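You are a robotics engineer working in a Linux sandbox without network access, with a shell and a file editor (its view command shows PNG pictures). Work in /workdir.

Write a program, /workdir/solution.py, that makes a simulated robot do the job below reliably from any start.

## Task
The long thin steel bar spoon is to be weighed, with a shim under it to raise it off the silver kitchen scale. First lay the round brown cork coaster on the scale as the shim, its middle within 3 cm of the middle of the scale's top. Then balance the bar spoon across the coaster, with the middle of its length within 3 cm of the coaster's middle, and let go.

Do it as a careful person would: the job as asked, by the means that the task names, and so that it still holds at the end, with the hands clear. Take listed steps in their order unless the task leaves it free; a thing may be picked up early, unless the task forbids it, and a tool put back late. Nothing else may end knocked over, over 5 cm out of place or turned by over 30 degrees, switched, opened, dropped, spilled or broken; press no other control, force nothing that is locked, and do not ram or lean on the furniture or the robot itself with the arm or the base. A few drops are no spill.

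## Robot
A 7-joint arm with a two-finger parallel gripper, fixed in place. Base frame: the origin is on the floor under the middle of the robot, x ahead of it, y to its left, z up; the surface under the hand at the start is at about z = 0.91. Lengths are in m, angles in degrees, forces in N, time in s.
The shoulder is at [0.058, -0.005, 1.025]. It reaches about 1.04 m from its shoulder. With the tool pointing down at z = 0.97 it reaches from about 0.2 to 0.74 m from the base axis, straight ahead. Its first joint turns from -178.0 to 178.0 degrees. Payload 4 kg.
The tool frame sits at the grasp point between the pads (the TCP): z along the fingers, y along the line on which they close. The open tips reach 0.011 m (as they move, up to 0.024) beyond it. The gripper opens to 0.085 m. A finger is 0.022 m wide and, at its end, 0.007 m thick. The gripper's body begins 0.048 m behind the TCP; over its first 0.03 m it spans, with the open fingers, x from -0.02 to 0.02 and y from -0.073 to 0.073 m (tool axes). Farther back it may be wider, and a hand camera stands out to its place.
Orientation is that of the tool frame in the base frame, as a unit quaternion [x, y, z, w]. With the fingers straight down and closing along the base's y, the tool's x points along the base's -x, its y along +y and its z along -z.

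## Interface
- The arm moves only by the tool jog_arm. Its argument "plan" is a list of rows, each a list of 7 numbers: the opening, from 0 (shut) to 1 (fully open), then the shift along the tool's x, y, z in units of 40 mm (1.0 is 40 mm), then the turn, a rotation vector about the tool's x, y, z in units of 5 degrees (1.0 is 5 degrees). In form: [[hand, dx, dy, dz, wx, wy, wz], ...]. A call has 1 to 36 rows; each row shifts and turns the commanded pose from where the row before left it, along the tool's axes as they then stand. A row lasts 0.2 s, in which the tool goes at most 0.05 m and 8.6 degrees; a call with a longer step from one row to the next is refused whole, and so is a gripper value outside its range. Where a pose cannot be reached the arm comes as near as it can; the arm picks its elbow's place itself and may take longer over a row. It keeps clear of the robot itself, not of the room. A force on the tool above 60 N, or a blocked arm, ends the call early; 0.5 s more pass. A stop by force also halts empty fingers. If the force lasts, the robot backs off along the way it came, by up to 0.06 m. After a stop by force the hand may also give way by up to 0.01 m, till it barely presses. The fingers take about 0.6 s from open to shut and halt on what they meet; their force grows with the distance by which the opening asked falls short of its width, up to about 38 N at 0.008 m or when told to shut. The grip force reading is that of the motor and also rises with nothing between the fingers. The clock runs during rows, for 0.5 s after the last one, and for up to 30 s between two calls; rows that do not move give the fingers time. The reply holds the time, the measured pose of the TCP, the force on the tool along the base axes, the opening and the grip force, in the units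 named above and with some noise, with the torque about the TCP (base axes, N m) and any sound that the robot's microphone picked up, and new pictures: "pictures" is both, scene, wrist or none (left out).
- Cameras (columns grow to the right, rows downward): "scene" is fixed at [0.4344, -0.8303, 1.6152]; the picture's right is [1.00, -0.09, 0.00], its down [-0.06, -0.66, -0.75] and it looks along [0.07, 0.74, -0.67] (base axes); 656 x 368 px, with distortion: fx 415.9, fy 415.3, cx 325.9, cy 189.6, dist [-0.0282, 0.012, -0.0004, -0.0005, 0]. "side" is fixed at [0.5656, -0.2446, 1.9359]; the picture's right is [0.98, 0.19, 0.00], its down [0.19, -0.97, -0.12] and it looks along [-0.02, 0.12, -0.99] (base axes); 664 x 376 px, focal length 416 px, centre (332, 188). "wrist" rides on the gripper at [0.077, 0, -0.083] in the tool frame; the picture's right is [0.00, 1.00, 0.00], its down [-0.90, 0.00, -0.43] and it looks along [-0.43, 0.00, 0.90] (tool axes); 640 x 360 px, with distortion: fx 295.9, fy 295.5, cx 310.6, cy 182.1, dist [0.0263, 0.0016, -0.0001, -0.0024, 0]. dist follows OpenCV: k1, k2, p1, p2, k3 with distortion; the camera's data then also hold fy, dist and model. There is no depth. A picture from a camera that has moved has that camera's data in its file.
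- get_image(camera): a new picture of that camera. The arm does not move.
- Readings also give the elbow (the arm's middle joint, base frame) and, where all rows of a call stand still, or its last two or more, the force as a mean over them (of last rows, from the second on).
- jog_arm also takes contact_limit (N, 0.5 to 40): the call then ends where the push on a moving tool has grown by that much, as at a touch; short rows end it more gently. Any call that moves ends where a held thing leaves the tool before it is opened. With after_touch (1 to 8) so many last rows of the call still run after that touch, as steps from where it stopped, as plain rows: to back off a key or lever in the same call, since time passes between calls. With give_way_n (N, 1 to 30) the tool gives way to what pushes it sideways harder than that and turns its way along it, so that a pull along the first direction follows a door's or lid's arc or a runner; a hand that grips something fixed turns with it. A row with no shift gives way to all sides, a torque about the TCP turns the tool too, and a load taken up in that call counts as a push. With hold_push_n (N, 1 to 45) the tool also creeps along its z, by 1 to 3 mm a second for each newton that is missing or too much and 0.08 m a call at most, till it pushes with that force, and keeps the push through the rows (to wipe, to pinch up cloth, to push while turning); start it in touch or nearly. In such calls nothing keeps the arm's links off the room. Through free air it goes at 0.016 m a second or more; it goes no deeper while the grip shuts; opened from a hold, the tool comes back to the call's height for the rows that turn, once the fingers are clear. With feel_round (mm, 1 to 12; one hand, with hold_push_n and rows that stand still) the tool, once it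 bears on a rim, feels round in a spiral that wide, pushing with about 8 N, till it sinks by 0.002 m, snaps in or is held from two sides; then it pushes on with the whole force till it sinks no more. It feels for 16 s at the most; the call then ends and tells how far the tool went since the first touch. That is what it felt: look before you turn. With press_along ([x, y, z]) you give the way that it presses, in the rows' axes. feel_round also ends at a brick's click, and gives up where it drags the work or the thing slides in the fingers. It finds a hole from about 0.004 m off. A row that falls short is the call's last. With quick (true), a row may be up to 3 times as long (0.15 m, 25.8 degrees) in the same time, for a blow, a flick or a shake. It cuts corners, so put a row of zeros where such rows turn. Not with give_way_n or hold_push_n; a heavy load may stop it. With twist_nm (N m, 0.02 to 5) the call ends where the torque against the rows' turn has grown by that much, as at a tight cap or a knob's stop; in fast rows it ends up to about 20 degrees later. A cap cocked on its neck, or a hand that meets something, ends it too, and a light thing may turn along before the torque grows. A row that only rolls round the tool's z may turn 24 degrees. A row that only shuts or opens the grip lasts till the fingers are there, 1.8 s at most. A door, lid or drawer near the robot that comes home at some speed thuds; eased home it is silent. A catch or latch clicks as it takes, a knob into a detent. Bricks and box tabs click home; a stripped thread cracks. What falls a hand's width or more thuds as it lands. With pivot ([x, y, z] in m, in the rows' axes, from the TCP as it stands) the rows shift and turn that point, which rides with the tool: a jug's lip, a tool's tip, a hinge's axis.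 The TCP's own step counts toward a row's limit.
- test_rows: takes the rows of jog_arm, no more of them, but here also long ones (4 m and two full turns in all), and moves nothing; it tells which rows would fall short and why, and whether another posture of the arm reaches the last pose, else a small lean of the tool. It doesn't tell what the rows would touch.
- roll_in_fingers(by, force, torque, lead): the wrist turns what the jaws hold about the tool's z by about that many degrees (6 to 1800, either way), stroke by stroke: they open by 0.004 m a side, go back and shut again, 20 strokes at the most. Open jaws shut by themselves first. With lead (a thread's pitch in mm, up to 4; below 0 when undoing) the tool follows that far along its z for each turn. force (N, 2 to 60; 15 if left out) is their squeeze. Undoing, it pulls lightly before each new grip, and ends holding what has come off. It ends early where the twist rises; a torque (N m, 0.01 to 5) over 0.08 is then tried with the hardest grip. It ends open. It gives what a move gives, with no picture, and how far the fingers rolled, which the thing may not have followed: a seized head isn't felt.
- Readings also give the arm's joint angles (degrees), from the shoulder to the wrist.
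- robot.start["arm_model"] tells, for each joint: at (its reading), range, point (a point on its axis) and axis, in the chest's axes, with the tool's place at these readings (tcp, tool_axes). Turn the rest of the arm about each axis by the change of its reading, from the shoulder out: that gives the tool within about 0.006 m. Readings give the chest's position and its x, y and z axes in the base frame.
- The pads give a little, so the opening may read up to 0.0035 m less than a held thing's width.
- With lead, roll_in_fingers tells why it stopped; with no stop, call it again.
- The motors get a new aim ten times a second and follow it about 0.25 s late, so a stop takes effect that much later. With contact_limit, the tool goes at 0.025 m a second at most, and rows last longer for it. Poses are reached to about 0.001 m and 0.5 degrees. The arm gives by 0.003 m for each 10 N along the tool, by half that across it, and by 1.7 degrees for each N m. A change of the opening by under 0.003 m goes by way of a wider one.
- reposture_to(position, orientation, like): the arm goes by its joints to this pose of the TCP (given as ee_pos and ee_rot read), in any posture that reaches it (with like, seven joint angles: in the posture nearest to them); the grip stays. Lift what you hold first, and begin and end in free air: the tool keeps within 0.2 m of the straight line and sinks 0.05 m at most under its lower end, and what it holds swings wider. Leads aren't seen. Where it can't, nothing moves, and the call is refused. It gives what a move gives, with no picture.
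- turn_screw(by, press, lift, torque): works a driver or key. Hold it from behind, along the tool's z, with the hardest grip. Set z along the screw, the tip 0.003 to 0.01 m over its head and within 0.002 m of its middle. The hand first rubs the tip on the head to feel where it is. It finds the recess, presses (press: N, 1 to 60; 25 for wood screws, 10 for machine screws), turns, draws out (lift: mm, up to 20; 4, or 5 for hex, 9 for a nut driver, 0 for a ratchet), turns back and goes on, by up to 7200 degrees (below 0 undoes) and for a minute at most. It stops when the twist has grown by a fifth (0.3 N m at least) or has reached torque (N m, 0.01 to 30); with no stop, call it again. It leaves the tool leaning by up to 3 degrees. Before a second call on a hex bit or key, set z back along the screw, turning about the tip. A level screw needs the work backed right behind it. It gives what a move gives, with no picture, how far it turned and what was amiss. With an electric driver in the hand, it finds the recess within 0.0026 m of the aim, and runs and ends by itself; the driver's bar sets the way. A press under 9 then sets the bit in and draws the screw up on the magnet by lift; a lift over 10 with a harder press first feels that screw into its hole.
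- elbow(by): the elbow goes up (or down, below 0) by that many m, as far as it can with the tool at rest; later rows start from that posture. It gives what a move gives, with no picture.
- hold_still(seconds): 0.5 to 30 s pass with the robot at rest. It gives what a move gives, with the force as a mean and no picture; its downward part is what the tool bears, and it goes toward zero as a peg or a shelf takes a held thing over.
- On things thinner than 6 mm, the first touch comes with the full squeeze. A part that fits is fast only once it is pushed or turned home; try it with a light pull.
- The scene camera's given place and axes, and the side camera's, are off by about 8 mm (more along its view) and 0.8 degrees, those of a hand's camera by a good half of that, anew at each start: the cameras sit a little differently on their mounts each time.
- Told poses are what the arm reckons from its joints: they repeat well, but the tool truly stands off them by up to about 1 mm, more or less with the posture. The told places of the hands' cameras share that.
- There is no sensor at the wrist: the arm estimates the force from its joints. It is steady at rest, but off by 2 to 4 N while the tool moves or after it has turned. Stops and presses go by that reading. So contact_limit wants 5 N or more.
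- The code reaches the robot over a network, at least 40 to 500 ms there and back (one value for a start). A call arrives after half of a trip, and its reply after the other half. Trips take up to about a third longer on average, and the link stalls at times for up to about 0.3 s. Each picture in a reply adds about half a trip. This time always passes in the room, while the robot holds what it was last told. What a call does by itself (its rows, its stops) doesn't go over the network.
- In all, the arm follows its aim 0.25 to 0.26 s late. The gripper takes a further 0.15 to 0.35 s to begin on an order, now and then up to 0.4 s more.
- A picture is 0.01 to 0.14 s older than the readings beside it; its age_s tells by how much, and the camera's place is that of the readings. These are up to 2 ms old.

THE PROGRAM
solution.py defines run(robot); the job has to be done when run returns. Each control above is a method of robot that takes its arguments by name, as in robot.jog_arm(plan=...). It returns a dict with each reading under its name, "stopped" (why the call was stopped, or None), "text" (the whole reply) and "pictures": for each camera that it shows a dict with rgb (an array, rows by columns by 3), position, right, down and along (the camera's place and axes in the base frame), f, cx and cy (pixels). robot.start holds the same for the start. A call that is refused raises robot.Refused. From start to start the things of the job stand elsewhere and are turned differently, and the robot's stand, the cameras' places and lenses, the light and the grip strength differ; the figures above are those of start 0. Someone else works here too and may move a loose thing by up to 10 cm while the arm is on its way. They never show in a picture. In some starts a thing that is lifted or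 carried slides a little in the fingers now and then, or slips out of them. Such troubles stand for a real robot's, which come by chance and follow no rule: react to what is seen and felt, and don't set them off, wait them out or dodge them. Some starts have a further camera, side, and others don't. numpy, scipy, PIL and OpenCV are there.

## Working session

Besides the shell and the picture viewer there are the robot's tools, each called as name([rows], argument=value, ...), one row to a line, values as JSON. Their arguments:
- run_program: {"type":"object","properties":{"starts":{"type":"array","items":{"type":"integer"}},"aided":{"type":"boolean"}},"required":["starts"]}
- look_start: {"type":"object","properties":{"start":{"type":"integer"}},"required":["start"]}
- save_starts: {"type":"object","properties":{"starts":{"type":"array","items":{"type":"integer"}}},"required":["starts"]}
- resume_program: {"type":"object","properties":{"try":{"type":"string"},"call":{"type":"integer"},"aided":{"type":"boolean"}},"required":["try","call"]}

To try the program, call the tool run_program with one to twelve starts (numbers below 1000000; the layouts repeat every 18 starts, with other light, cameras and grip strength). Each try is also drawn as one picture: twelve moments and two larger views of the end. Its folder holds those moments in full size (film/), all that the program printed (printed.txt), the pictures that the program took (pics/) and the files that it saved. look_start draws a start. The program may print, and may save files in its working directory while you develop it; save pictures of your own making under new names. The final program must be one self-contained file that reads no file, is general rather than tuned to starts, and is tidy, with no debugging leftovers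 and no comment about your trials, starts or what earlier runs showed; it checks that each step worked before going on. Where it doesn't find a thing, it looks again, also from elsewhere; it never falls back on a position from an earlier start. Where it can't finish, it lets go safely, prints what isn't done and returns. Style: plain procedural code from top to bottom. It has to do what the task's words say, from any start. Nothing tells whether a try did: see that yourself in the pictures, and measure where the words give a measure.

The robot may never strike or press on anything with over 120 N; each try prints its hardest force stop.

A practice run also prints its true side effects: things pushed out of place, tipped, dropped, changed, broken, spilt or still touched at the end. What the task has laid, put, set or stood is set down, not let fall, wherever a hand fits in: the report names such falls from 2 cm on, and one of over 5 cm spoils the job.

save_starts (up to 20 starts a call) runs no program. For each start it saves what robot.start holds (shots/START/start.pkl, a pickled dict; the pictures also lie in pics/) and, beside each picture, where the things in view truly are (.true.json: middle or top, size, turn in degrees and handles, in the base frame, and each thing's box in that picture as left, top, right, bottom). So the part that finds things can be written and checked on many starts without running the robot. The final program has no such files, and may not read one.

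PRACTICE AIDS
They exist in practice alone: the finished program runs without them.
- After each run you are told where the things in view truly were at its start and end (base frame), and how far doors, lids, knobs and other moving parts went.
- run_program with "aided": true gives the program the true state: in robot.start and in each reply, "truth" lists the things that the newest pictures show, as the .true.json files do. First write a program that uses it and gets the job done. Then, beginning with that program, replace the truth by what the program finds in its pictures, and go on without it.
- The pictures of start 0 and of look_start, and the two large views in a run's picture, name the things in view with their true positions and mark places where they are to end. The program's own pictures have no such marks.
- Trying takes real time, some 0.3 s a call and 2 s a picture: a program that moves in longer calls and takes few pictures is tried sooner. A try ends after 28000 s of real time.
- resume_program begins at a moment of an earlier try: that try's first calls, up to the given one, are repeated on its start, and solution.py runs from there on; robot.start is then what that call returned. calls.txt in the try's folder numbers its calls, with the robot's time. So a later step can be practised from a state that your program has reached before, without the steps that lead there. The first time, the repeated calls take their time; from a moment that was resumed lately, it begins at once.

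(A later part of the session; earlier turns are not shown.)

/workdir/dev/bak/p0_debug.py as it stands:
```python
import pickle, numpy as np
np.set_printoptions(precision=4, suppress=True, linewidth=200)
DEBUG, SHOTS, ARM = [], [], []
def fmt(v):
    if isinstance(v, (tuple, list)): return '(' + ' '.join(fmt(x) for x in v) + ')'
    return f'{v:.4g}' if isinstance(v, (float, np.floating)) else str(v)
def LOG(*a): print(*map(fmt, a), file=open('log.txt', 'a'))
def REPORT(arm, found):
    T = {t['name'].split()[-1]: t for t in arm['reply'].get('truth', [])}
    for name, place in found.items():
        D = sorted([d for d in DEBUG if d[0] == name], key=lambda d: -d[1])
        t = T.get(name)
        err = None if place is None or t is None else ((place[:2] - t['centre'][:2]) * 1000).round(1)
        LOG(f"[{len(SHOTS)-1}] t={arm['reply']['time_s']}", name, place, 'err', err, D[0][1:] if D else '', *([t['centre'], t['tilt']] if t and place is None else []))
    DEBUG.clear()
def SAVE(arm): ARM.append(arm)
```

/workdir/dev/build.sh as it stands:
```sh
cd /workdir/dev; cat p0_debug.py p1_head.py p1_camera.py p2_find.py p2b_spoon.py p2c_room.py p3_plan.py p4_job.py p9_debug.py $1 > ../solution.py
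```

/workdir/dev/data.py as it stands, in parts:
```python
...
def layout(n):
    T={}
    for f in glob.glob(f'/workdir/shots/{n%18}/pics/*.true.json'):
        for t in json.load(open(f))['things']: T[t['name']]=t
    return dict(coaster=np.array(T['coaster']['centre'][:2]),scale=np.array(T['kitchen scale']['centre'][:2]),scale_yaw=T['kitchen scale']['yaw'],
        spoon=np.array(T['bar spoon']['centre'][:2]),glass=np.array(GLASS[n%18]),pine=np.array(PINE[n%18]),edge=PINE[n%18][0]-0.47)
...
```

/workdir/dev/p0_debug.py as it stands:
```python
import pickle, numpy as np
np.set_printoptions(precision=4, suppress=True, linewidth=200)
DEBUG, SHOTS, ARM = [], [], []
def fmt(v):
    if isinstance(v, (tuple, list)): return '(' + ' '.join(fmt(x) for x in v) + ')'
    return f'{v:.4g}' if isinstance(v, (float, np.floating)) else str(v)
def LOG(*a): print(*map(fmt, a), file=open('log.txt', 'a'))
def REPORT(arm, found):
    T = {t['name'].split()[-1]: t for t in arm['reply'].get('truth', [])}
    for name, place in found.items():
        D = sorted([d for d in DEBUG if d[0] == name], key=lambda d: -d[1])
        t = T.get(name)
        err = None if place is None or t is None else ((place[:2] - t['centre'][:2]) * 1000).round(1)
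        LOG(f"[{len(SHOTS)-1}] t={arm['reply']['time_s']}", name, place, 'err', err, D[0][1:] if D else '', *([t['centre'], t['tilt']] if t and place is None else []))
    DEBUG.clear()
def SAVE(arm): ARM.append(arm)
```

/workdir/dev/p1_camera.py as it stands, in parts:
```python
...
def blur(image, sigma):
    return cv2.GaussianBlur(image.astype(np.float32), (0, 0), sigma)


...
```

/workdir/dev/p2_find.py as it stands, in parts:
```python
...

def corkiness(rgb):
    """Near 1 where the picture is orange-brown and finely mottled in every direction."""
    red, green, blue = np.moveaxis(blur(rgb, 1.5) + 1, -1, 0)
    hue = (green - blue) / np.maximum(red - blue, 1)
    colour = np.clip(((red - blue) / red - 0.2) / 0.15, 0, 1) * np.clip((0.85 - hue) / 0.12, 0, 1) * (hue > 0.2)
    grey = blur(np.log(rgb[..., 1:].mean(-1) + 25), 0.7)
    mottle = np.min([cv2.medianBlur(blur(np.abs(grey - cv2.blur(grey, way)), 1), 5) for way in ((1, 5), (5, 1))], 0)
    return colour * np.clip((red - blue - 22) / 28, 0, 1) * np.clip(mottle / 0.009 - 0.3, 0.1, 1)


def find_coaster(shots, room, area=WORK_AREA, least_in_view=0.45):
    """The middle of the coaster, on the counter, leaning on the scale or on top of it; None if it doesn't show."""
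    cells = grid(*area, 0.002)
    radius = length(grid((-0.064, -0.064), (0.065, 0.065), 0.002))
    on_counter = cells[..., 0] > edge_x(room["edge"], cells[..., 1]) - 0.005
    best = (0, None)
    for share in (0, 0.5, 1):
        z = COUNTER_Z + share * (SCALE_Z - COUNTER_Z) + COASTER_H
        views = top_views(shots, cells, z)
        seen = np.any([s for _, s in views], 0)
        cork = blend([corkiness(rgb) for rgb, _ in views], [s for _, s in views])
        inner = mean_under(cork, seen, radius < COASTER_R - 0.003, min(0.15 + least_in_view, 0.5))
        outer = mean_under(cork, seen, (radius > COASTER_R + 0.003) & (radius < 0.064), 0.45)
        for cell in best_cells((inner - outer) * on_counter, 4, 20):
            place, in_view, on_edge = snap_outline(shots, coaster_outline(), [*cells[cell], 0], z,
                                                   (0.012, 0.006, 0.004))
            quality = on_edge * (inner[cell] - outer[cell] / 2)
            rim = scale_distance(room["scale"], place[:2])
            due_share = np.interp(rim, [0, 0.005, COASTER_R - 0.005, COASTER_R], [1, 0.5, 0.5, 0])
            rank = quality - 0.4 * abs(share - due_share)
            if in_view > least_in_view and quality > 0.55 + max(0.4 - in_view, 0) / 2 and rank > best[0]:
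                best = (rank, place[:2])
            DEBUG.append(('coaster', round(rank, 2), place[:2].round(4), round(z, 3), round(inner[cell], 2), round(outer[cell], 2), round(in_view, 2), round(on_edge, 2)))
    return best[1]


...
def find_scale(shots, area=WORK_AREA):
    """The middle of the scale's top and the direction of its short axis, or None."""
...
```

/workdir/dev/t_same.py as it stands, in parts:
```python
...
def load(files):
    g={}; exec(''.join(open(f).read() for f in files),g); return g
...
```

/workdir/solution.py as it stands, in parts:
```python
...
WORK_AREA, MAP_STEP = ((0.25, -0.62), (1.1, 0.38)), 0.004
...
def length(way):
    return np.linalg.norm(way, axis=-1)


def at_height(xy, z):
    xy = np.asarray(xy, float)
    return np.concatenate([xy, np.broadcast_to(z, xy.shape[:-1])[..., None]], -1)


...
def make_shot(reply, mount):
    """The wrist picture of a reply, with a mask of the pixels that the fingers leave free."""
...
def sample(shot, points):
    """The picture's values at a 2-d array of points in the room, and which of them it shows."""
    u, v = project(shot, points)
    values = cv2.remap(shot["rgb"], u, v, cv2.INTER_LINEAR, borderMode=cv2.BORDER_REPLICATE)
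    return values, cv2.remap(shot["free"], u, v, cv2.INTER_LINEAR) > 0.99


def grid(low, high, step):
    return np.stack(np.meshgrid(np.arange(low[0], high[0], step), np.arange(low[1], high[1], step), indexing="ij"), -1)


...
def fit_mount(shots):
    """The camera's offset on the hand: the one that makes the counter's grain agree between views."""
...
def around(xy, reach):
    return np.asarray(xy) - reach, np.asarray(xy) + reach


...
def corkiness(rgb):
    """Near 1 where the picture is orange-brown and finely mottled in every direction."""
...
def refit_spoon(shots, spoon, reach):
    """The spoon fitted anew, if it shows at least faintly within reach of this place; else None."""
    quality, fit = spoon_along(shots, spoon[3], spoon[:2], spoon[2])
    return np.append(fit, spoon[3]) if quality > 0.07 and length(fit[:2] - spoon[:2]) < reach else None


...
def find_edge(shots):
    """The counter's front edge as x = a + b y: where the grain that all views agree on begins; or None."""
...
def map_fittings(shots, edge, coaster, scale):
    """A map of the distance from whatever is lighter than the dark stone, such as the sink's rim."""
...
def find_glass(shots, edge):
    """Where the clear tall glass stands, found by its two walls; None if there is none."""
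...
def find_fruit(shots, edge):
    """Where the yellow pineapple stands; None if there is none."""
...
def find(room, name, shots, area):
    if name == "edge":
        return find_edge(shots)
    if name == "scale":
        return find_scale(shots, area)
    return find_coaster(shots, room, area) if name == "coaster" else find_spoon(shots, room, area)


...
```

save_starts(starts=[220,221,222,223,224,225,226,227,228,229,230,231,232,233,234,235,236,237,238,239])

```text
shots/220: start.pkl, pics/000_scene.true.json, pics/000_wrist.true.json, pics/000_side.true.json
shots/221: start.pkl, pics/000_scene.true.json, pics/000_wrist.true.json, pics/000_side.true.json
shots/222: start.pkl, pics/000_scene.true.json, pics/000_wrist.true.json, pics/000_side.true.json
shots/223: start.pkl, pics/000_scene.true.json, pics/000_wrist.true.json, pics/000_side.true.json
shots/224: start.pkl, pics/000_scene.true.json, pics/000_wrist.true.json, pics/000_side.true.json
shots/225: start.pkl, pics/000_scene.true.json, pics/000_wrist.true.json, pics/000_side.true.json
shots/226: start.pkl, pics/000_scene.true.json, pics/000_wrist.true.json, pics/000_side.true.json
shots/227: start.pkl, pics/000_scene.true.json, pics/000_wrist.true.json, pics/000_side.true.json
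shots/228: start.pkl, pics/000_scene.true.json, pics/000_wrist.true.json, pics/000_side.true.json
shots/229: start.pkl, pics/000_scene.true.json, pics/000_wrist.true.json, pics/000_side.true.json
shots/230: start.pkl, pics/000_scene.true.json, pics/000_wrist.true.json, pics/000_side.true.json
shots/231: start.pkl, pics/000_scene.true.json, pics/000_wrist.true.json, pics/000_side.true.json
shots/232: start.pkl, pics/000_scene.true.json, pics/000_wrist.true.json, pics/000_side.true.json
shots/233: start.pkl, pics/000_scene.true.json, pics/000_wrist.true.json, pics/000_side.true.json
shots/234: start.pkl, pics/000_scene.true.json, pics/000_wrist.true.json, pics/000_side.true.json
shots/235: start.pkl, pics/000_scene.true.json, pics/000_wrist.true.json, pics/000_side.true.json
shots/236: start.pkl, pics/000_scene.true.json, pics/000_wrist.true.json, pics/000_side.true.json
shots/237: start.pkl, pics/000_scene.true.json, pics/000_wrist.true.json, pics/000_side.true.json
shots/238: start.pkl, pics/000_scene.true.json, pics/000_wrist.true.json, pics/000_side.true.json
shots/239: start.pkl, pics/000_scene.true.json, pics/000_wrist.true.json, pics/000_side.true.json
```

save_starts(starts=[240,241,242,243,244,245,246,247,248,249,250,251,252,253,254,255,256,257,258,259])

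```text
shots/240: start.pkl, pics/000_scene.true.json, pics/000_wrist.true.json, pics/000_side.true.json
shots/241: start.pkl, pics/000_scene.true.json, pics/000_wrist.true.json, pics/000_side.true.json
shots/242: start.pkl, pics/000_scene.true.json, pics/000_wrist.true.json, pics/000_side.true.json
shots/243: start.pkl, pics/000_scene.true.json, pics/000_wrist.true.json, pics/000_side.true.json
shots/244: start.pkl, pics/000_scene.true.json, pics/000_wrist.true.json, pics/000_side.true.json
shots/245: start.pkl, pics/000_scene.true.json, pics/000_wrist.true.json, pics/000_side.true.json
shots/246: start.pkl, pics/000_scene.true.json, pics/000_wrist.true.json, pics/000_side.true.json
shots/247: start.pkl, pics/000_scene.true.json, pics/000_wrist.true.json, pics/000_side.true.json
shots/248: start.pkl, pics/000_scene.true.json, pics/000_wrist.true.json, pics/000_side.true.json
shots/249: start.pkl, pics/000_scene.true.json, pics/000_wrist.true.json, pics/000_side.true.json
shots/250: start.pkl, pics/000_scene.true.json, pics/000_wrist.true.json, pics/000_side.true.json
shots/251: start.pkl, pics/000_scene.true.json, pics/000_wrist.true.json, pics/000_side.true.json
shots/252: start.pkl, pics/000_scene.true.json, pics/000_wrist.true.json, pics/000_side.true.json
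shots/253: start.pkl, pics/000_scene.true.json, pics/000_wrist.true.json, pics/000_side.true.json
shots/254: start.pkl, pics/000_scene.true.json, pics/000_wrist.true.json, pics/000_side.true.json
shots/255: start.pkl, pics/000_scene.true.json, pics/000_wrist.true.json, pics/000_side.true.json
shots/256: start.pkl, pics/000_scene.true.json, pics/000_wrist.true.json, pics/000_side.true.json
shots/257: start.pkl, pics/000_scene.true.json, pics/000_wrist.true.json, pics/000_side.true.json
shots/258: start.pkl, pics/000_scene.true.json, pics/000_wrist.true.json, pics/000_side.true.json
shots/259: start.pkl, pics/000_scene.true.json, pics/000_wrist.true.json, pics/000_side.true.json
```

```bash
cd /workdir/dev && cat data.py t_co.py; ls ../shots | wc -l
```

```text
import pickle, glob, json, numpy as np, re
GLASS={0:(.77,-.003),1:(.767,-.04),2:(.77,-.005),3:(.82,-.149),4:(.692,-.14),5:(.82,-.181),6:(.792,-.09),7:(.77,-.223),8:(.77,-.178),9:(.81,-.09),10:(.731,-.09),11:(.679,-.09),12:(.686,-.04),13:(.77,-.056),14:(.72,-.265),15:(.82,0),16:(.72,-.051),17:(.874,-.09)}
PINE={0:(.85,-.33),1:(.9,-.28),2:(.85,-.33),3:(.9,-.33),4:(.85,-.38),5:(.9,-.38),6:(.8,-.33),7:(.85,-.33),8:(.85,-.33),9:(.85,-.33),10:(.85,-.33),11:(.85,-.33),12:(.8,-.28),13:(.85,-.33),14:(.8,-.38),15:(.9,-.28),16:(.8,-.33),17:(.9,-.33)}
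def layout(n):
    T={}
    for f in glob.glob(f'/workdir/shots/{n%18}/pics/*.true.json'):
        for t in json.load(open(f))['things']: T[t['name']]=t
    return dict(coaster=np.array(T['coaster']['centre'][:2]),scale=np.array(T['kitchen scale']['centre'][:2]),scale_yaw=T['kitchen scale']['yaw'],
        spoon=np.array(T['bar spoon']['centre'][:2]),glass=np.array(GLASS[n%18]),pine=np.array(PINE[n%18]),edge=PINE[n%18][0]-0.47)
def surveys():
    out={}
    for f in glob.glob('/workdir/runs/01[12]_start*/shots.pkl'):
        out[int(re.search(r'start(\d+)',f).group(1))]=f
    for n in sorted(out): yield n,pickle.load(open(out[n],'rb'))['shots']
def surveys9():
    out={}
    for f in glob.glob('/workdir/runs/01[34]_start*/shots.pkl'):
        out[int(re.search(r'start(\d+)',f).group(1))]=f
    for n in sorted(out): yield n,pickle.load(open(out[n],'rb'))['shots']
import pickle,sys,glob,numpy as np,cv2
exec(open('/workdir/solution.py').read())
import data
mounts=pickle.load(open('mounts.pkl','rb'))
def show(tag,f,true):
    D=sorted([d for d in DEBUG if d[0]=='coaster'],key=lambda d:-d[1]); DEBUG.clear()
    good=[d for d in D if length(d[2]-true)<0.02]; bad=[d for d in D if length(d[2]-true)>0.04]
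    print(tag,None if f is None else ((f-true)*1000).round(1),fmt(good[0][1:2]+good[0][3:]) if good else '-','| false',fmt(bad[0][1:2]+bad[0][3:]) if bad else '-')
if 's' in sys.argv[1]:
  for n,reps in data.surveys9():
    L=data.layout(n); shots=[make_shot(r,mounts[n]) for r in reps[:9]]
    room=dict(edge=np.array([L['edge'],0]),scale=np.array([*L['scale'],L['scale_yaw']]))
    T={t['name'].split()[-1]:t for r in reps[:9] for t in r.get('truth',[])}
    true=np.array(T['coaster']['centre'][:2]) if 'coaster' in T else L['coaster']
    show(n,find_coaster(shots,room),true)
if 'r' in sys.argv[1]:
  for f in sorted(glob.glob(f'/workdir/runs/{sys.argv[2]}_start*/shots.pkl')):
    D=pickle.load(open(f,'rb')); n=int(f.split('start')[1].split('/')[0]); L=data.layout(n)
    for k,rep in enumerate(D['shots']):
        T={t['name'].split()[-1]:t for t in rep.get('truth',[])}
        if k<9 or 'coaster' not in T or T['coaster']['tilt']>20: continue
        sc=T.get('scale'); room=dict(edge=np.array([L['edge'],0]),scale=np.array([*sc['centre'][:2],sc['yaw']] if sc else [*L['scale'],L['scale_yaw']]))
        true=np.array(T['coaster']['centre'][:2]); low=rep['ee_pos'][2]<0.95
        show((n,k,round(rep['ee_pos'][2],2)),find_coaster([make_shot(rep,D['mount'])],room,around(true,0.1 if low else 0.27),0.15 if low else 0.45),true)
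78
```

```bash
cd /workdir/dev && cat > t_expo.py <<'EOF'
import glob,pickle,numpy as np,cv2,re
rows=[]
def stats(n,rgb):
    rgb=np.float32(rgb); g=rgb.mean(-1)
    lin=(rgb/255)**2.2
    hp=g-cv2.GaussianBlur(g,(0,0),1); mp=cv2.GaussianBlur(g,(0,0),1)-cv2.GaussianBlur(g,(0,0),3)
    noise=np.percentile(cv2.blur(np.abs(hp),(9,9))[(cv2.blur(g,(9,9))>60)&(cv2.blur(g,(9,9))<200)],5)
    return (n,g.mean(),np.median(g),rgb[...,0].mean()/rgb[...,1].mean(),rgb[...,2].mean()/rgb[...,1].mean(),hp.std()/mp.std(),noise)
fs={int(re.search(r'(\d+)/pics',f).group(1)):f for f in sorted(glob.glob('/workdir/runs/*_start*/pics/000_wrist.png'))+glob.glob('/workdir/shots/*/pics/000_wrist.png') if '022_' not in f}
for n,f in fs.items(): rows.append(stats(n,cv2.imread(f)[...,::-1]))
R=np.array(rows); np.set_printoptions(precision=2,suppress=True,linewidth=200)
print(len(R))
for c,name in enumerate(['mean','median','r/g','b/g','sharp','noise'],1):
    v=R[:,c].copy()
    o=np.argsort(v)
    print(name,'low',[(int(R[i,0]),round(v[i],2)) for i in o[:7]],'high',[(int(R[i,0]),round(v[i],2)) for i in o[::-1][:9]],'112:',round(v[R[:,0]==112][0],2),'med',round(np.median(v),2))
EOF
python t_expo.py | sed 's/np.float64//g'
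```

```text
135
mean low [(63, (57.39)), (6, (61.18)), (232, (61.74)), (15, (63.2)), (222, (65.44)), (82, (66.6)), (201, (66.68))] high [(112, (114.66)), (71, (99.85)), (83, (99.72)), (61, (96.48)), (237, (95.76)), (213, (94.59)), (13, (93.77)), (211, (93.54)), (115, (93.44))] 112: 114.66 med 80.96
median low [(6, (47.67)), (63, (48.33)), (201, (52.0)), (222, (52.33)), (214, (53.67)), (232, (54.33)), (114, (55.0))] high [(112, (114.0)), (83, (97.33)), (71, (95.33)), (61, (94.67)), (13, (88.67)), (211, (87.67)), (243, (87.67)), (89, (87.67)), (237, (87.67))] 112: 114.0 med 73.33
r/g low [(43, (1.05)), (63, (1.1)), (227, (1.11)), (74, (1.12)), (200, (1.13)), (230, (1.13)), (211, (1.14))] high [(75, (1.36)), (258, (1.34)), (229, (1.31)), (8, (1.3)), (242, (1.3)), (214, (1.3)), (113, (1.29)), (249, (1.28)), (255, (1.28))] 112: 1.2 med 1.21
b/g low [(215, (0.65)), (258, (0.65)), (109, (0.65)), (221, (0.66)), (20, (0.66)), (75, (0.67)), (229, (0.67))] high [(211, (0.87)), (43, (0.84)), (2, (0.81)), (63, (0.81)), (200, (0.8)), (89, (0.8)), (48, (0.79)), (40, (0.78)), (237, (0.77))] 112: 0.77 med 0.72
sharp low [(113, (0.41)), (241, (0.43)), (238, (0.45)), (233, (0.45)), (50, (0.45)), (236, (0.47)), (257, (0.47))] high [(80, (1.14)), (222, (1.14)), (44, (1.1)), (86, (1.09)), (115, (1.09)), (250, (1.08)), (99, (1.07)), (227, (1.07)), (71, (1.05))] 112: 0.54 med 0.75
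noise low [(52, (0.33)), (54, (0.35)), (6, (0.35)), (113, (0.36)), (201, (0.37)), (241, (0.37)), (235, (0.38))] high [(244, (1.38)), (8, (1.37)), (12, (1.28)), (9, (1.27)), (41, (1.26)), (38, (1.26)), (209, (1.25)), (111, (1.23)), (222, (1.22))] 112: 0.47 med 0.73
```

```bash
cd /workdir/dev && sh build.sh && cat > picdata.py <<'EOF'
import glob,json,cv2,numpy as np
from scipy.spatial.transform import Rotation
def replies(run):
    out={}
    for f in sorted(glob.glob(f'/workdir/runs/{run}/pics/*_wrist.json'))[1:]:
        p=json.load(open(f)); p['rgb']=cv2.imread(f[:-4]+'png')[...,::-1]
        C=np.column_stack([p['right'],p['down'],p['along']]); M=np.array([[0,-.9,-.43],[1,0,0],[0,-.43,.9]])
        R=Rotation.from_matrix(C@np.linalg.inv(M))
        out[int(f.split('/')[-1][:3])]=dict(pictures=dict(wrist=p),ee_pos=np.array(p['position'])-R.apply([.077,0,-.083]),ee_rot=R.as_quat(),width=0.0853)
    return out
EOF
cat > t_112.py <<'EOF'
exec(open('/workdir/solution.py').read())
import picdata
R=picdata.replies('023_start112'); reps=list(R.values())
m=fit_mount([make_shot(r,np.zeros(6)) for r in reps[:9]])
for k,xy in [(4,(.499,-.136)),(6,(.499,-.136)),(16,(.499,-.136)),(22,(.499,-.136)),(24,(.499,-.136)),(28,(.499,-.136)),(51,(.499,-.136)),(54,(.499,-.136)),(120,(.466,-.377)),(139,(.466,-.377))]:
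    sh=make_shot(R[k],m); rgb,seen=sample(sh,at_height(grid(*around(xy,0.028),0.002),0.916 if k<100 else .934))
    red,green,blue=rgb[seen].mean(0)
    grey = blur(np.log(rgb[..., 1:].mean(-1) + 25), 0.7)
    mottle = np.min([cv2.medianBlur(blur(np.abs(grey - cv2.blur(grey, way)), 1), 5) for way in ((1, 5), (5, 1))], 0)
    bl=blur(np.log(rgb[..., 2] + 25), 0.7)
    mb = np.min([cv2.medianBlur(blur(np.abs(bl - cv2.blur(bl, way)), 1), 5) for way in ((1, 5), (5, 1))], 0)
    print(k,rgb[seen].mean(0).round(),'sat',round((red-blue)/red,2),'hue',round((green-blue)/(red-blue),2),'mottle',mottle.mean().round(4),mb.mean().round(4),'cork',corkiness(rgb)[seen].mean().round(2))
EOF
python t_112.py
```

```text
4 [252. 226. 149.] sat 0.41 hue 0.75 mottle 0.0133 0.017 cork 0.51
6 [210. 151.  84.] sat 0.6 hue 0.53 mottle 0.0176 0.0214 cork 0.99
16 [253. 226. 155.] sat 0.39 hue 0.72 mottle 0.011 0.0141 cork 0.73
22 [253. 229. 156.] sat 0.38 hue 0.75 mottle 0.0231 0.0264 cork 0.67
24 [253. 238. 163.] sat 0.36 hue 0.84 mottle 0.0114 0.015 cork 0.18
28 [224. 164.  94.] sat 0.58 hue 0.54 mottle 0.0192 0.0234 cork 1.0
51 [252. 222. 150.] sat 0.4 hue 0.7 mottle 0.0132 0.0171 cork 0.89
54 [253. 225. 152.] sat 0.4 hue 0.73 mottle 0.0135 0.0177 cork 0.83
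120 [252. 227. 150.] sat 0.41 hue 0.76 mottle 0.016 0.0206 cork 0.67
139 [241. 203. 135.] sat 0.44 hue 0.65 mottle 0.0212 0.0251 cork 0.99
```

```bash
cd /workdir/dev && python - <<'EOF'
s=open('p2_find.py').read()
old=s[s.index('def corkiness'):s.index('def find_coaster')]
new='''def corkiness(rgb):
    """Near 1 where the picture is finely mottled in every direction and orange-brown, or pale yellow if overexposed."""
    red, green, blue = np.moveaxis(blur(rgb, 1.5) + 1, -1, 0)
    pale = np.clip((red - 235) / 15, 0, 1) * np.clip((blue - 100) / 40, 0, 1)
    hue, vivid = (green - blue) / np.maximum(red - blue, 1), (red - blue) / red
    colour = np.clip((vivid - 0.2 + 0.15 * pale) / 0.15, 0, 1) * np.clip((0.85 + 0.3 * pale - hue) / 0.12, 0, 1)
    colour *= (hue > 0.2) * np.clip((red - blue - 22) / 28, 0, 1)
    grey = blur(np.log(rgb[..., 1:].mean(-1) + 25), 0.7)
    mottle = np.min([cv2.medianBlur(blur(np.abs(grey - cv2.blur(grey, way)), 1), 5) for way in ((1, 5), (5, 1))], 0)
    return colour * np.clip(mottle * (1 + pale) / 0.009 - 0.3, 0.1, 1)


'''
open('p2_find.py','w').write(s.replace(old,new))
EOF
sh build.sh; cp ../solution.py lib_dbg.py; python t_112.py | cut -c1-200 | awk '{print $1,$NF}' | tr '\n' ' '
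cat > t_stress.py <<'EOF'
exec(open('lib_dbg.py').read())
import sys,glob,re,data
target=float(sys.argv[1]); cast=np.array(eval(sys.argv[2])); sig=float(sys.argv[3]); what=sys.argv[4]
rng=np.random.default_rng(0)
def alter(rep,gain):
    p=dict(rep['pictures']['wrist']); lin=(np.float32(p['rgb'])/255)**2.2*gain*cast**2.2
    im=np.clip(lin,0,1)**(1/2.2)*255
    if sig: im=cv2.GaussianBlur(np.float32(im),(0,0),sig)
    p['rgb']=np.clip(im+rng.normal(0,0.8,im.shape),0,255).round().astype(np.uint8); return dict(rep,pictures=dict(wrist=p))
def sc(name,true):
    D=sorted([d for d in DEBUG if d[0]==name],key=lambda d:-d[1])
    g=[d[1] for d in D if length(d[2][:2]-true)<0.012]; b=[d[1] for d in D if length(d[2][:2]-true)>0.05]
    return f"{g[0] if g else 0:.2f}/{b[0] if b else 0:.2f}"
def err(p,t): return 'NONE' if p is None else f'{1000*length(p[:2]-t):.0f}'
for f in sorted(glob.glob('/workdir/runs/01[79]_start*/shots.pkl')):
    D=pickle.load(open(f,'rb')); n=int(re.search(r'start(\d+)',f).group(1)); L=data.layout(n)
    gain=(target/cv2.imread(f.replace('shots.pkl','pics/000_wrist.png')).mean())**2.2
    reps=[alter(r,gain) for r in D['shots']]; out=[n]
    room=dict(edge=np.array([L['edge'],0]),scale=np.array([*L['scale'],L['scale_yaw']]),coaster=L['coaster'])
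    if 's' in what:
        m=fit_mount([make_shot(r,np.zeros(6)) for r in reps[:9]]); shots=[make_shot(r,m) for r in reps[:9]]
        T={t['name'].split()[-1]:np.array(t['centre'][:2]) for r in reps[:9] for t in r.get('truth',[])}
        e=find_edge(shots); out+=['m',round(np.abs(m-D['mount']).max()*1000,1),'e',err(e,[L['edge'],0])]
        for name in ('scale','coaster','spoon'):
            DEBUG.clear(); p=find(room,name,shots,WORK_AREA); t=T.get(name,L[name]); out+=[name[:2],err(p,t),sc(name,t)]
        F=map_fittings(shots,room['edge'],room['coaster'],room['scale']); F0=map_fittings([make_shot(r,m) for r in D['shots'][:9]],room['edge'],room['coaster'],room['scale'])
        out+=['gl',err(find_glass(shots,room['edge']),L['glass']),'fr',err(find_fruit(shots,room['edge']),L['pine']),'fit',round((F<0).mean(),2),round((F0<0).mean(),2)]
    if 'r' in what:
        T={}
        for l in open(f.replace('shots.pkl','log.txt')):
            mm=re.match(r'\[(\d+)\] t=\S+ (scale|coaster|spoon) \[',l)
            if not mm or int(mm.group(1))<9: continue
            k,name=int(mm.group(1)),mm.group(2); rep=reps[k]
            if any(abs(rep['ee_pos'][2]-z)<0.012 for z in (1.19,1.16,1.21)): continue
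            T.update({t['name'].split()[-1]:t for t in rep['truth']})
            if name not in {t['name'].split()[-1] for t in rep['truth']}: continue
            t=np.array(T[name]['centre'][:2]); sh=[make_shot(rep,D['mount'])]; DEBUG.clear(); z=rep['ee_pos'][2]
            if name=='coaster': p=find_coaster(sh,room,around(t,.1 if z<.95 else .12 if z<1 else .27),.15 if z<.95 else .3 if z<1 else .45)
            elif name=='scale': p=find_scale(sh,around(t,.27))
            else: p=refit_spoon(sh,np.array([*t+.002,T[name]['yaw'],T[name]['centre'][2]]),0.012)
            if p is None or length(p[:2]-t)>0.006: out+=[f'|{k}',name[:2],f'z{z:.2f}',err(p,t),sc(name,t)]
    print(*out,flush=True)
EOF
(timeout 570 python t_stress.py 48 "[1,1,1]" 0 s > o_dark.txt 2>&1 &); timeout 570 python t_stress.py 130 "[1,1,1]" 0 s > o_bright.txt 2>&1; echo; cat o_bright.txt; echo; cat o_dark.txt
```

```text
4 1.0 6 0.99 16 1.0 22 1.0 24 1.0 28 1.0 51 1.0 54 1.0 120 1.0 139 1.0 
72 m 0.0 e 2 sc 1 0.68/0.29 co NONE 0.00/0.37 sp 3 0.37/0.14 gl 2 fr 32 fit 0.24 0.24
74 m 0.0 e 1 sc 1 0.70/0.26 co 1 0.91/0.27 sp 0 0.56/0.02 gl 2 fr 21 fit 0.24 0.24
75 m 0.0 e 3 sc 3 0.68/0.20 co 1 0.75/0.42 sp 1 0.59/0.04 gl 2 fr 38 fit 0.21 0.21
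76 m 0.0 e 1 sc 1 0.64/0.20 co 1 0.68/0.29 sp 1 0.52/0.08 gl 1 fr 27 fit 0.28 0.28
77 m 0.0 e 3 sc 1 0.71/0.19 co 0 0.75/0.30 sp 1 0.47/0.03 gl 1 fr 36 fit 0.2 0.21
78 m 0.0 e 3 sc 1 0.69/0.20 co 0 0.77/0.30 sp 1 0.55/0.02 gl 1 fr 15 fit 0.32 0.32
79 m 0.0 e 0 sc 1 0.69/0.26 co 1 0.74/0.34 sp 1 0.61/0.12 gl 1 fr 21 fit 0.22 0.22
80 m 0.0 e 2 sc 1 0.69/0.25 co 1 0.86/0.32 sp 1 0.48/0.15 gl 4 fr 21 fit 0.26 0.26
82 m 0.1 e 4 sc 3 0.69/0.22 co NONE 0.29/0.32 sp 1 0.46/0.05 gl 1 fr 36 fit 0.23 0.24
83 m 0.0 e 2 sc 1 0.71/0.21 co 1 0.84/0.27 sp 1 0.57/0.05 gl 2 fr 18 fit 0.24 0.24
84 m 0.0 e 4 sc 2 0.71/0.28 co NONE 0.38/0.24 sp 0 0.45/0.02 gl 4 fr 21 fit 0.24 0.24
85 m 0.0 e 3 sc 2 0.69/0.25 co 1 0.82/0.19 sp 1 0.56/0.02 gl 2 fr 21 fit 0.26 0.26
86 m 0.0 e 2 sc 1 0.65/0.22 co NONE 0.00/0.39 sp 0 0.58/0.03 gl 1 fr 7 fit 0.33 0.34
87 m 0.1 e 3 sc 2 0.68/0.32 co 2 0.74/0.24 sp 2 0.43/0.06 gl 4 fr 41 fit 0.18 0.18
88 m 0.0 e 1 sc 1 0.68/0.24 co 1 0.70/0.28 sp 1 0.56/0.03 gl 1 fr 15 fit 0.28 0.28
89 m 0.1 e 2 sc 2 0.65/0.23 co 2 0.92/0.19 sp 1 0.52/0.05 gl 2 fr 41 fit 0.22 0.22
91 m 0.0 e 1 sc 2 0.67/0.29 co 2 0.82/0.24 sp 1 0.58/0.06 gl 3 fr 36 fit 0.2 0.2
99 m 0.0 e 2 sc 0 0.70/0.26 co 2 0.67/0.29 sp 1 0.52/0.06 gl 1 fr 21 fit 0.22 0.23

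72 m 0.0 e 3 sc 1 0.70/0.25 co 2 0.99/0.34 sp 3 0.40/0.03 gl 2 fr 22 fit 0.24 0.24
74 m 0.0 e 1 sc 1 0.73/0.24 co 1 0.99/0.21 sp 0 0.56/0.03 gl 2 fr 16 fit 0.24 0.24
75 m 0.0 e 3 sc 3 0.69/0.24 co 2 1.00/0.48 sp 1 0.60/0.04 gl 2 fr 29 fit 0.21 0.21
76 m 0.0 e 1 sc 1 0.66/0.23 co 1 1.00/0.42 sp 1 0.54/0.01 gl 1 fr 16 fit 0.28 0.28
77 m 0.0 e 3 sc 1 0.74/0.27 co 0 1.00/0.46 sp 1 0.50/0.05 gl 1 fr 34 fit 0.2 0.21
78 m 0.0 e 2 sc 1 0.70/0.20 co 0 1.00/0.32 sp 0 0.58/0.03 gl 1 fr 10 fit 0.32 0.32
79 m 0.0 e 1 sc 1 0.69/0.23 co 1 0.94/0.24 sp 1 0.56/0.03 gl 1 fr 15 fit 0.22 0.22
80 m 0.0 e 2 sc 1 0.73/0.22 co 1 0.99/0.40 sp 1 0.48/0.05 gl 2 fr 18 fit 0.26 0.26
82 m 0.0 e 4 sc 2 0.73/0.09 co 2 0.98/0.38 sp 1 0.50/0.03 gl 1 fr 21 fit 0.24 0.24
83 m 0.0 e 2 sc 1 0.69/0.23 co 1 0.95/0.23 sp 1 0.57/0.05 gl 2 fr 16 fit 0.24 0.24
84 m 0.0 e 3 sc 2 0.73/0.26 co 2 0.62/0.34 sp 0 0.36/0.02 gl 4 fr 16 fit 0.24 0.24
85 m 0.0 e 3 sc 2 0.70/0.22 co 1 0.95/0.25 sp 1 0.54/0.03 gl 2 fr 18 fit 0.26 0.26
86 m 0.0 e 2 sc 1 0.68/0.25 co 1 0.98/0.38 sp 1 0.62/0.03 gl 1 fr 5 fit 0.34 0.34
87 m 0.0 e 3 sc 2 0.70/0.27 co 2 0.99/0.39 sp 2 0.41/0.05 gl 4 fr 36 fit 0.18 0.18
88 m 0.0 e 1 sc 1 0.69/0.17 co 1 0.99/0.39 sp 1 0.54/0.03 gl 1 fr 11 fit 0.28 0.28
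89 m 0.1 e 2 sc 2 0.68/0.23 co 2 0.86/0.30 sp 1 0.55/0.03 gl 2 fr 36 fit 0.22 0.22
91 m 0.0 e 1 sc 2 0.70/0.26 co 2 0.98/0.39 sp 1 0.58/0.04 gl 3 fr 36 fit 0.2 0.2
99 m 0.0 e 2 sc 0 0.73/0.23 co 2 0.90/0.38 sp 1 0.59/0.05 gl 1 fr 10 fit 0.23 0.23
```

```bash
cd /workdir/dev && python - <<'EOF'
s=open('p2_find.py').read()
old='''    return colour * np.clip(mottle * (1 + pale) / 0.009 - 0.3, 0.1, 1)
'''
new='''    burnt_out = np.clip((green - 235) / 12, 0, 1) * np.clip((red - blue - 6) / 14, 0, 1)
    return np.maximum(colour * np.clip(mottle * (1 + pale) / 0.009 - 0.3, 0.1, 1), burnt_out)
'''
assert old in s
open('p2_find.py','w').write(s.replace(old,new))
s=open('t_stress.py').read()
s=s.replace("    if 'r' in what:","""    if 'c' in what:
        shots=[make_shot(r,D['mount']) for r in reps[:9]]; T={t['name'].split()[-1]:np.array(t['centre'][:2]) for r in reps[:9] for t in r.get('truth',[])}
        DEBUG.clear(); t=T.get('coaster',L['coaster']); out+=['co',err(find_coaster(shots,room),t),sc('coaster',t)]
    if 'r' in what:""")
open('t_stress.py','w').write(s)
EOF
sh build.sh; cp ../solution.py lib_dbg.py
(timeout 570 python t_stress.py 110 "[1,1,1]" 0 cr > o_b110.txt 2>&1 &); timeout 570 python t_stress.py 130 "[1,1,1]" 0 cr > o_bright.txt 2>&1; sleep 3; cat o_bright.txt; echo; cat o_b110.txt
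```

```text
72 co 2 0.66/0.31 |10 co z0.92 7 0.68/0.45
74 co 1 0.91/0.23 |9 sc z1.12 NONE 0.33/0.29 |10 co z0.92 7 0.80/-0.12 |11 sc z1.12 NONE 0.76/0.17
75 co 1 0.75/0.21
76 co 1 0.71/0.31 |12 sc z1.12 NONE 0.60/0.23 |15 co z0.95 NONE 0.00/0.41 |19 sp z1.12 NONE 0.00/0.00
77 co 0 0.75/0.26 |12 sc z1.12 NONE 0.92/0.22 |14 co z1.12 NONE 0.11/0.21 |14 sc z1.12 NONE 0.91/0.23
78 co 0 0.80/0.25 |11 sc z1.12 NONE 0.77/0.18 |13 sc z1.12 NONE 0.64/0.17
79 co 1 0.74/0.30
80 co 1 0.86/0.20
82 co 2 0.67/0.28 |11 co z0.92 16 0.00/0.20 |16 sc z1.12 NONE 0.67/0.18 |17 sc z1.12 NONE 0.68/0.16
83 co 1 0.84/0.21
84 co 2 0.80/0.13
85 co 1 0.89/0.22
86 co NONE 0.00/0.30 |9 co z1.12 NONE 0.00/0.36
87 co 2 0.74/0.25
88 co 1 0.70/0.28 |18 co z0.98 NONE 0.49/0.27
89 co 2 0.92/0.18
91 co 2 0.83/0.19
99 co 2 0.66/0.30

72 co 2 0.75/0.25
74 co 1 0.96/0.23 |9 sc z1.12 NONE 0.33/0.31 |10 co z0.92 7 0.82/0.26 |11 sc z1.12 NONE 0.77/0.17
75 co 1 0.83/0.43
76 co 1 0.81/0.34 |12 sc z1.12 NONE 0.62/0.24 |15 co z0.95 NONE 0.00/0.20 |19 sp z1.12 NONE 0.00/0.00
77 co 0 0.85/0.45 |12 sc z1.12 NONE 0.92/0.20 |14 sc z1.12 NONE 0.92/0.22
78 co 0 0.87/0.32 |11 sc z1.12 NONE 0.78/0.15 |13 sc z1.12 NONE 0.64/0.16
79 co 1 0.81/0.19
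80 co 1 0.93/0.44
82 co 2 0.76/0.18 |16 sc z1.12 NONE 0.66/0.17 |17 sc z1.12 NONE 0.67/0.18
83 co 1 0.93/0.29
84 co 2 0.89/0.35
85 co 1 0.93/0.38
86 co 1 0.65/0.41
87 co 2 0.84/0.41
88 co 1 0.79/0.35
89 co 2 0.95/0.32
91 co 2 0.90/0.39
99 co 2 0.72/0.17
```

```bash
cd /workdir/dev; (timeout 575 python t_stress.py 85 "[0.9,1,1.14]" 0.8 cr > o_cool.txt 2>&1 &); timeout 570 python t_stress.py 100 "[1.1,1,0.88]" 0.8 cr > o_warm.txt 2>&1; sleep 3; sed -E 's/\|[0-9]+ sc z1.12 NONE 0\.[6-9][0-9]\/[0-9.]+//g' o_cool.txt; echo;  sed -E 's/\|[0-9]+ sc z1.12 NONE 0\.[6-9][0-9]\/[0-9.]+//g' o_warm.txt
```

```text
72 co 1 0.72/0.19
74 co NONE 0.45/-0.30 |9 co z1.12 NONE 0.24/0.05 |9 sc z1.12 NONE 0.34/0.29 |11 co z1.12 NONE 0.13/0.02  |12 co z0.92 NONE 0.39/0.22 |13 co z1.12 NONE 0.25/0.10 |15 co z1.12 NONE 0.10/0.07 |19 co z1.12 NONE 0.22/0.07
75 co 1 0.98/0.46
76 co 1 0.90/0.13  |19 sp z1.12 NONE 0.00/0.00
77 co 0 0.99/0.21  
78 co NONE 0.50/0.20 |9 co z1.12 NONE 0.52/0.08  |13 co z1.12 NONE 0.33/0.11 
79 co NONE 0.51/0.15 |9 co z1.12 NONE 0.44/0.14 |12 co z1.12 NONE 0.34/0.12 |15 co z1.12 NONE 0.04/0.05 |17 co z1.12 NONE 0.34/0.11 |21 co z1.12 NONE 0.41/0.15
80 co 1 0.91/0.19
82 co 2 0.92/0.14 |12 co z1.12 NONE 0.45/0.12  
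83 co 1 0.74/0.00
84 co NONE 0.00/0.11 |9 co z1.12 NONE 0.16/0.06 |10 co z0.92 NONE 0.21/0.07 |11 co z1.12 NONE 0.16/0.06 |13 co z1.12 NONE 0.27/0.07 |17 co z1.12 NONE 0.36/0.07
85 co NONE 0.38/0.05 |9 co z1.12 NONE 0.25/0.08 |14 co z1.12 NONE 0.00/0.14 |16 co z1.12 NONE 0.23/0.06 |20 co z1.12 NONE 0.30/0.09 |33 co z1.12 NONE 0.29/0.08 |46 co z1.12 NONE 0.33/0.08 |59 co z1.12 NONE 0.31/0.09 |72 co z1.12 NONE 0.26/0.09 |85 co z1.12 NONE 0.30/0.09
86 co 1 0.95/0.25
87 co 2 0.88/0.19
88 co 1 0.96/0.24
89 co 2 0.62/0.07 |11 co z1.12 NONE 0.30/0.11 |14 co z1.12 NONE 0.24/0.12 |17 co z1.12 NONE 0.38/0.09 |21 co z1.12 NONE 0.37/0.12
91 co 2 0.89/0.21

72 co NONE 0.00/0.26 |9 co z1.12 NONE 0.00/0.32 |10 co z0.92 7 0.72/0.58
74 co 1 0.89/0.41 |9 sc z1.12 NONE 0.34/0.28 
75 co 1 0.76/0.31 |9 co z1.12 NONE 0.00/0.54
76 co NONE 0.00/0.38  |15 co z0.95 NONE 0.00/0.42 |19 sp z1.12 NONE 0.00/0.00
77 co 0 0.75/0.46 |9 co z1.12 NONE -0.03/0.48   |19 co z0.98 NONE 0.00/0.25
78 co 0 0.69/0.21  
79 co 1 0.66/0.23
80 co 1 0.83/0.44
82 co NONE 0.00/0.24 |9 co z1.12 NONE 0.00/0.46 |11 co z0.92 9 0.69/0.30  |17 co z1.12 NONE -0.02/0.32  |18 co z0.92 16 0.00/0.58
83 co 1 0.74/0.26
84 co 2 0.72/0.43
85 co 1 0.82/0.42
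86 co NONE 0.00/0.39 |9 co z1.12 NONE 0.00/0.36
87 co 2 0.70/0.44
88 co NONE 0.00/0.39
89 co 2 0.84/0.49
91 co 2 0.78/0.43
99 co NONE 0.00/0.31 |9 co z1.12 NONE 0.31/0.27
```

run_program(starts=[112,232,211,258,241,244], aided=true)

```text
start 112: the program ran to its end; ended at 196 s after 69 calls; force stops 0; side effects: none; picture: runs/027_start112/film.png
truly, at the start (base frame, m): coaster middle [0.499, -0.136, 0.913], turned -156.0 degrees; kitchen scale middle [0.467, -0.377, 0.919], turned -95.0 degrees; bar spoon middle [0.533, 0.085, 0.914], turned 0.0 degrees; tall glass middle [0.692, -0.14, 0.985], turned -90.0 degrees
truly, at the end (base frame, m): coaster middle [0.467, -0.376, 0.931], turned -178.0 degrees; kitchen scale middle [0.467, -0.377, 0.919], turned -95.0 degrees; bar spoon middle [0.465, -0.378, 0.936], turned 59.0 degrees; kitchen scale tare button middle [0.376, -0.424, 0.929], slid to -0.0 (shut 0.0, open 0.002); tall glass middle [0.692, -0.14, 0.985], turned -90.0 degrees; top back bar drawer middle [0.625, -0.243, 0.787], slid to 0.0 (shut 0.0, open 0.475); pineapple middle [0.85, -0.38, 1.045], turned -90.0 degrees
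truly, parts that move: kitchen scale tare button slides from 0 (shut) to 2 (open) mm: -0 at the start, -0 to -0 on the way, -0 at the end; tap spout turns from 0 (shut) to 60 (open) degrees: 0 at the start, 0 to 0 on the way, 0 at the end; tap lever turns from 0 (shut) to 40 (open) degrees: 0 at the start, 0 to 0 on the way, 0 at the end; top back bar drawer slides from 0 (shut) to 475 (open) mm: 0 at the start, 0 to 0 on the way, 0 at the end; second back bar drawer slides from 0 (shut) to 475 (open) mm: 0 at the start, 0 to 0 on the way, 0 at the end
Done: the coaster lies on the middle of the scale, with the spoon balanced across it.

start 232: the program ran to its end; ended at 212 s after 81 calls; force stops 0; side effects: none; picture: runs/027_start232/film.png
truly, at the start (base frame, m): coaster middle [0.479, -0.037, 0.913], turned 29.0 degrees; kitchen scale middle [0.479, -0.256, 0.919], turned 16.0 degrees; bar spoon middle [0.481, 0.107, 0.914], turned 0.0 degrees; kitchen scale tare button middle [0.556, -0.323, 0.929], slid to -0.0 (shut 0.0, open 0.002); tall glass middle [0.72, -0.051, 0.985], turned -90.0 degrees; top back bar drawer middle [0.575, -0.193, 0.787], slid to 0.0 (shut 0.0, open 0.475)
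truly, at the end (base frame, m): coaster middle [0.479, -0.256, 0.931], turned 24.0 degrees; kitchen scale middle [0.479, -0.256, 0.919], turned 16.0 degrees; bar spoon middle [0.48, -0.255, 0.936], turned -5.0 degrees; kitchen scale tare button middle [0.556, -0.323, 0.929], slid to -0.0 (shut 0.0, open 0.002); top back bar drawer middle [0.575, -0.193, 0.787], slid to 0.0 (shut 0.0, open 0.475); tall glass middle [0.72, -0.051, 0.985], turned -90.0 degrees; pineapple middle [0.8, -0.33, 1.045], turned -90.0 degrees
truly, parts that move: kitchen scale tare button slides from 0 (shut) to 2 (open) mm: -0 at the start, -0 to -0 on the way, -0 at the end; top back bar drawer slides from 0 (shut) to 475 (open) mm: 0 at the start, 0 to 0 on the way, 0 at the end; tap spout turns from 0 (shut) to 60 (open) degrees: 0 at the start, 0 to 0 on the way, 0 at the end; tap lever turns from 0 (shut) to 40 (open) degrees: 0 at the start, 0 to 0 on the way, 0 at the end; second back bar drawer slides from 0 (shut) to 475 (open) mm: 0 at the start, 0 to 0 on the way, 0 at the end
Done: the coaster lies on the middle of the scale, with the spoon balanced across it.

start 211: the program ran to its end; ended at 194 s after 65 calls; force stops 0; side effects: none; picture: runs/027_start211/film.png
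truly, at the start (base frame, m): coaster middle [0.557, -0.042, 0.913], turned -68.0 degrees; kitchen scale middle [0.481, -0.306, 0.919], turned 27.0 degrees; bar spoon middle [0.564, 0.117, 0.914], turned 0.0 degrees; kitchen scale tare button middle [0.569, -0.358, 0.929], slid to -0.0 (shut 0.0, open 0.002)
truly, at the end (base frame, m): coaster middle [0.481, -0.307, 0.931], turned -76.0 degrees; kitchen scale middle [0.481, -0.306, 0.919], turned 27.0 degrees; bar spoon middle [0.479, -0.308, 0.936], turned 5.0 degrees; kitchen scale tare button middle [0.569, -0.358, 0.929], slid to -0.0 (shut 0.0, open 0.002); pineapple middle [0.85, -0.33, 1.045], turned -90.0 degrees; tall glass middle [0.77, -0.056, 0.985], turned -90.0 degrees
truly, parts that move: kitchen scale tare button slides from 0 (shut) to 2 (open) mm: -0 at the start, -0 to -0 on the way, -0 at the end; tap spout turns from 0 (shut) to 60 (open) degrees: 0 at the start, 0 to 0 on the way, 0 at the end; tap lever turns from 0 (shut) to 40 (open) degrees: 0 at the start, 0 to 0 on the way, 0 at the end
Done: the coaster lies on the middle of the scale, with the spoon balanced across it.

start 258: the program ran to its end; ended at 204 s after 74 calls; force stops 0; side effects: none; picture: runs/027_start258/film.png
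truly, at the start (base frame, m): coaster middle [0.404, -0.098, 0.913], turned 119.0 degrees; kitchen scale middle [0.485, -0.356, 0.919], turned 17.0 degrees; bar spoon middle [0.743, 0.033, 0.914], turned 0.0 degrees; kitchen scale tare button middle [0.563, -0.422, 0.929], slid to -0.0 (shut 0.0, open 0.002)
truly, at the end (base frame, m): coaster middle [0.486, -0.36, 0.931], turned 97.0 degrees; kitchen scale middle [0.485, -0.356, 0.919], turned 17.0 degrees; bar spoon middle [0.484, -0.358, 0.936], turned 0.0 degrees; kitchen scale tare button middle [0.563, -0.422, 0.929], slid to -0.0 (shut 0.0, open 0.002); pineapple middle [0.8, -0.33, 1.045], turned -90.0 degrees
truly, parts that move: kitchen scale tare button slides from 0 (shut) to 2 (open) mm: -0 at the start, -0 to -0 on the way, -0 at the end; top back bar drawer slides from 0 (shut) to 475 (open) mm: 0 at the start, 0 to 0 on the way, 0 at the end; tap spout turns from 0 (shut) to 60 (open) degrees: 0 at the start, 0 to 0 on the way, 0 at the end; tap lever turns from 0 (shut) to 40 (open) degrees: 0 at the start, 0 to 0 on the way, 0 at the end; third back bar drawer slides from 0 (shut) to 475 (open) mm: 0 at the start, 0 to 0 on the way, 0 at the end
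Done: the coaster lies on the middle of the scale, with the spoon balanced across it.

start 241: the program ran to its end; ended at 201 s after 79 calls; force stops 0; side effects: none; picture: runs/027_start241/film.png
truly, at the start (base frame, m): coaster middle [0.619, -0.246, 0.913], turned -1.0 degrees; kitchen scale middle [0.455, -0.347, 0.919], turned 9.0 degrees; bar spoon middle [0.511, -0.095, 0.914], turned 0.0 degrees
truly, at the end (base frame, m): coaster middle [0.454, -0.346, 0.931], turned -21.0 degrees; kitchen scale middle [0.455, -0.347, 0.919], turned 9.0 degrees; bar spoon middle [0.454, -0.344, 0.936], turned 0.0 degrees; kitchen scale tare button middle [0.523, -0.423, 0.929], slid to -0.0 (shut 0.0, open 0.002); tall glass middle [0.77, -0.223, 0.985], turned -90.0 degrees; top back bar drawer middle [0.625, -0.193, 0.787], slid to 0.0 (shut 0.0, open 0.475); pineapple middle [0.85, -0.33, 1.045], turned -90.0 degrees
truly, parts that move: kitchen scale tare button slides from 0 (shut) to 2 (open) mm: -0 at the start, -0 to -0 on the way, -0 at the end; top back bar drawer slides from 0 (shut) to 475 (open) mm: 0 at the start, 0 to 0 on the way, 0 at the end; second back bar drawer slides from 0 (shut) to 475 (open) mm: 0 at the start, 0 to 0 on the way, 0 at the end; third back bar drawer slides from 0 (shut) to 475 (open) mm: 0 at the start, 0 to 0 on the way, 0 at the end
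Done: the coaster lies on the middle of the scale, with the spoon balanced across it.

start 244: the program ran to its end; ended at 181 s after 75 calls; force stops 0; side effects: none; picture: runs/027_start244/film.png
truly, at the start (base frame, m): coaster middle [0.579, -0.033, 0.913], turned -117.0 degrees; kitchen scale middle [0.55, -0.276, 0.919], turned -157.0 degrees; bar spoon middle [0.645, 0.065, 0.914], turned 0.0 degrees; kitchen scale tare button middle [0.465, -0.219, 0.929], slid to -0.0 (shut 0.0, open 0.002)
truly, at the end (base frame, m): coaster middle [0.554, -0.277, 0.931], turned -132.0 degrees; kitchen scale middle [0.55, -0.276, 0.919], turned -157.0 degrees; bar spoon middle [0.55, -0.276, 0.936], turned 0.0 degrees; kitchen scale tare button middle [0.465, -0.219, 0.929], slid to -0.0 (shut 0.0, open 0.002); tall glass middle [0.731, -0.09, 0.985], turned -90.0 degrees; pineapple middle [0.85, -0.33, 1.045], turned -90.0 degrees
truly, parts that move: kitchen scale tare button slides from 0 (shut) to 2 (open) mm: -0 at the start, -0 to -0 on the way, -0 at the end; tap spout turns from 0 (shut) to 60 (open) degrees: 0 at the start, 0 to 0 on the way, 0 at the end
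Done: the coaster lies on the middle of the scale, with the spoon balanced across it.
```

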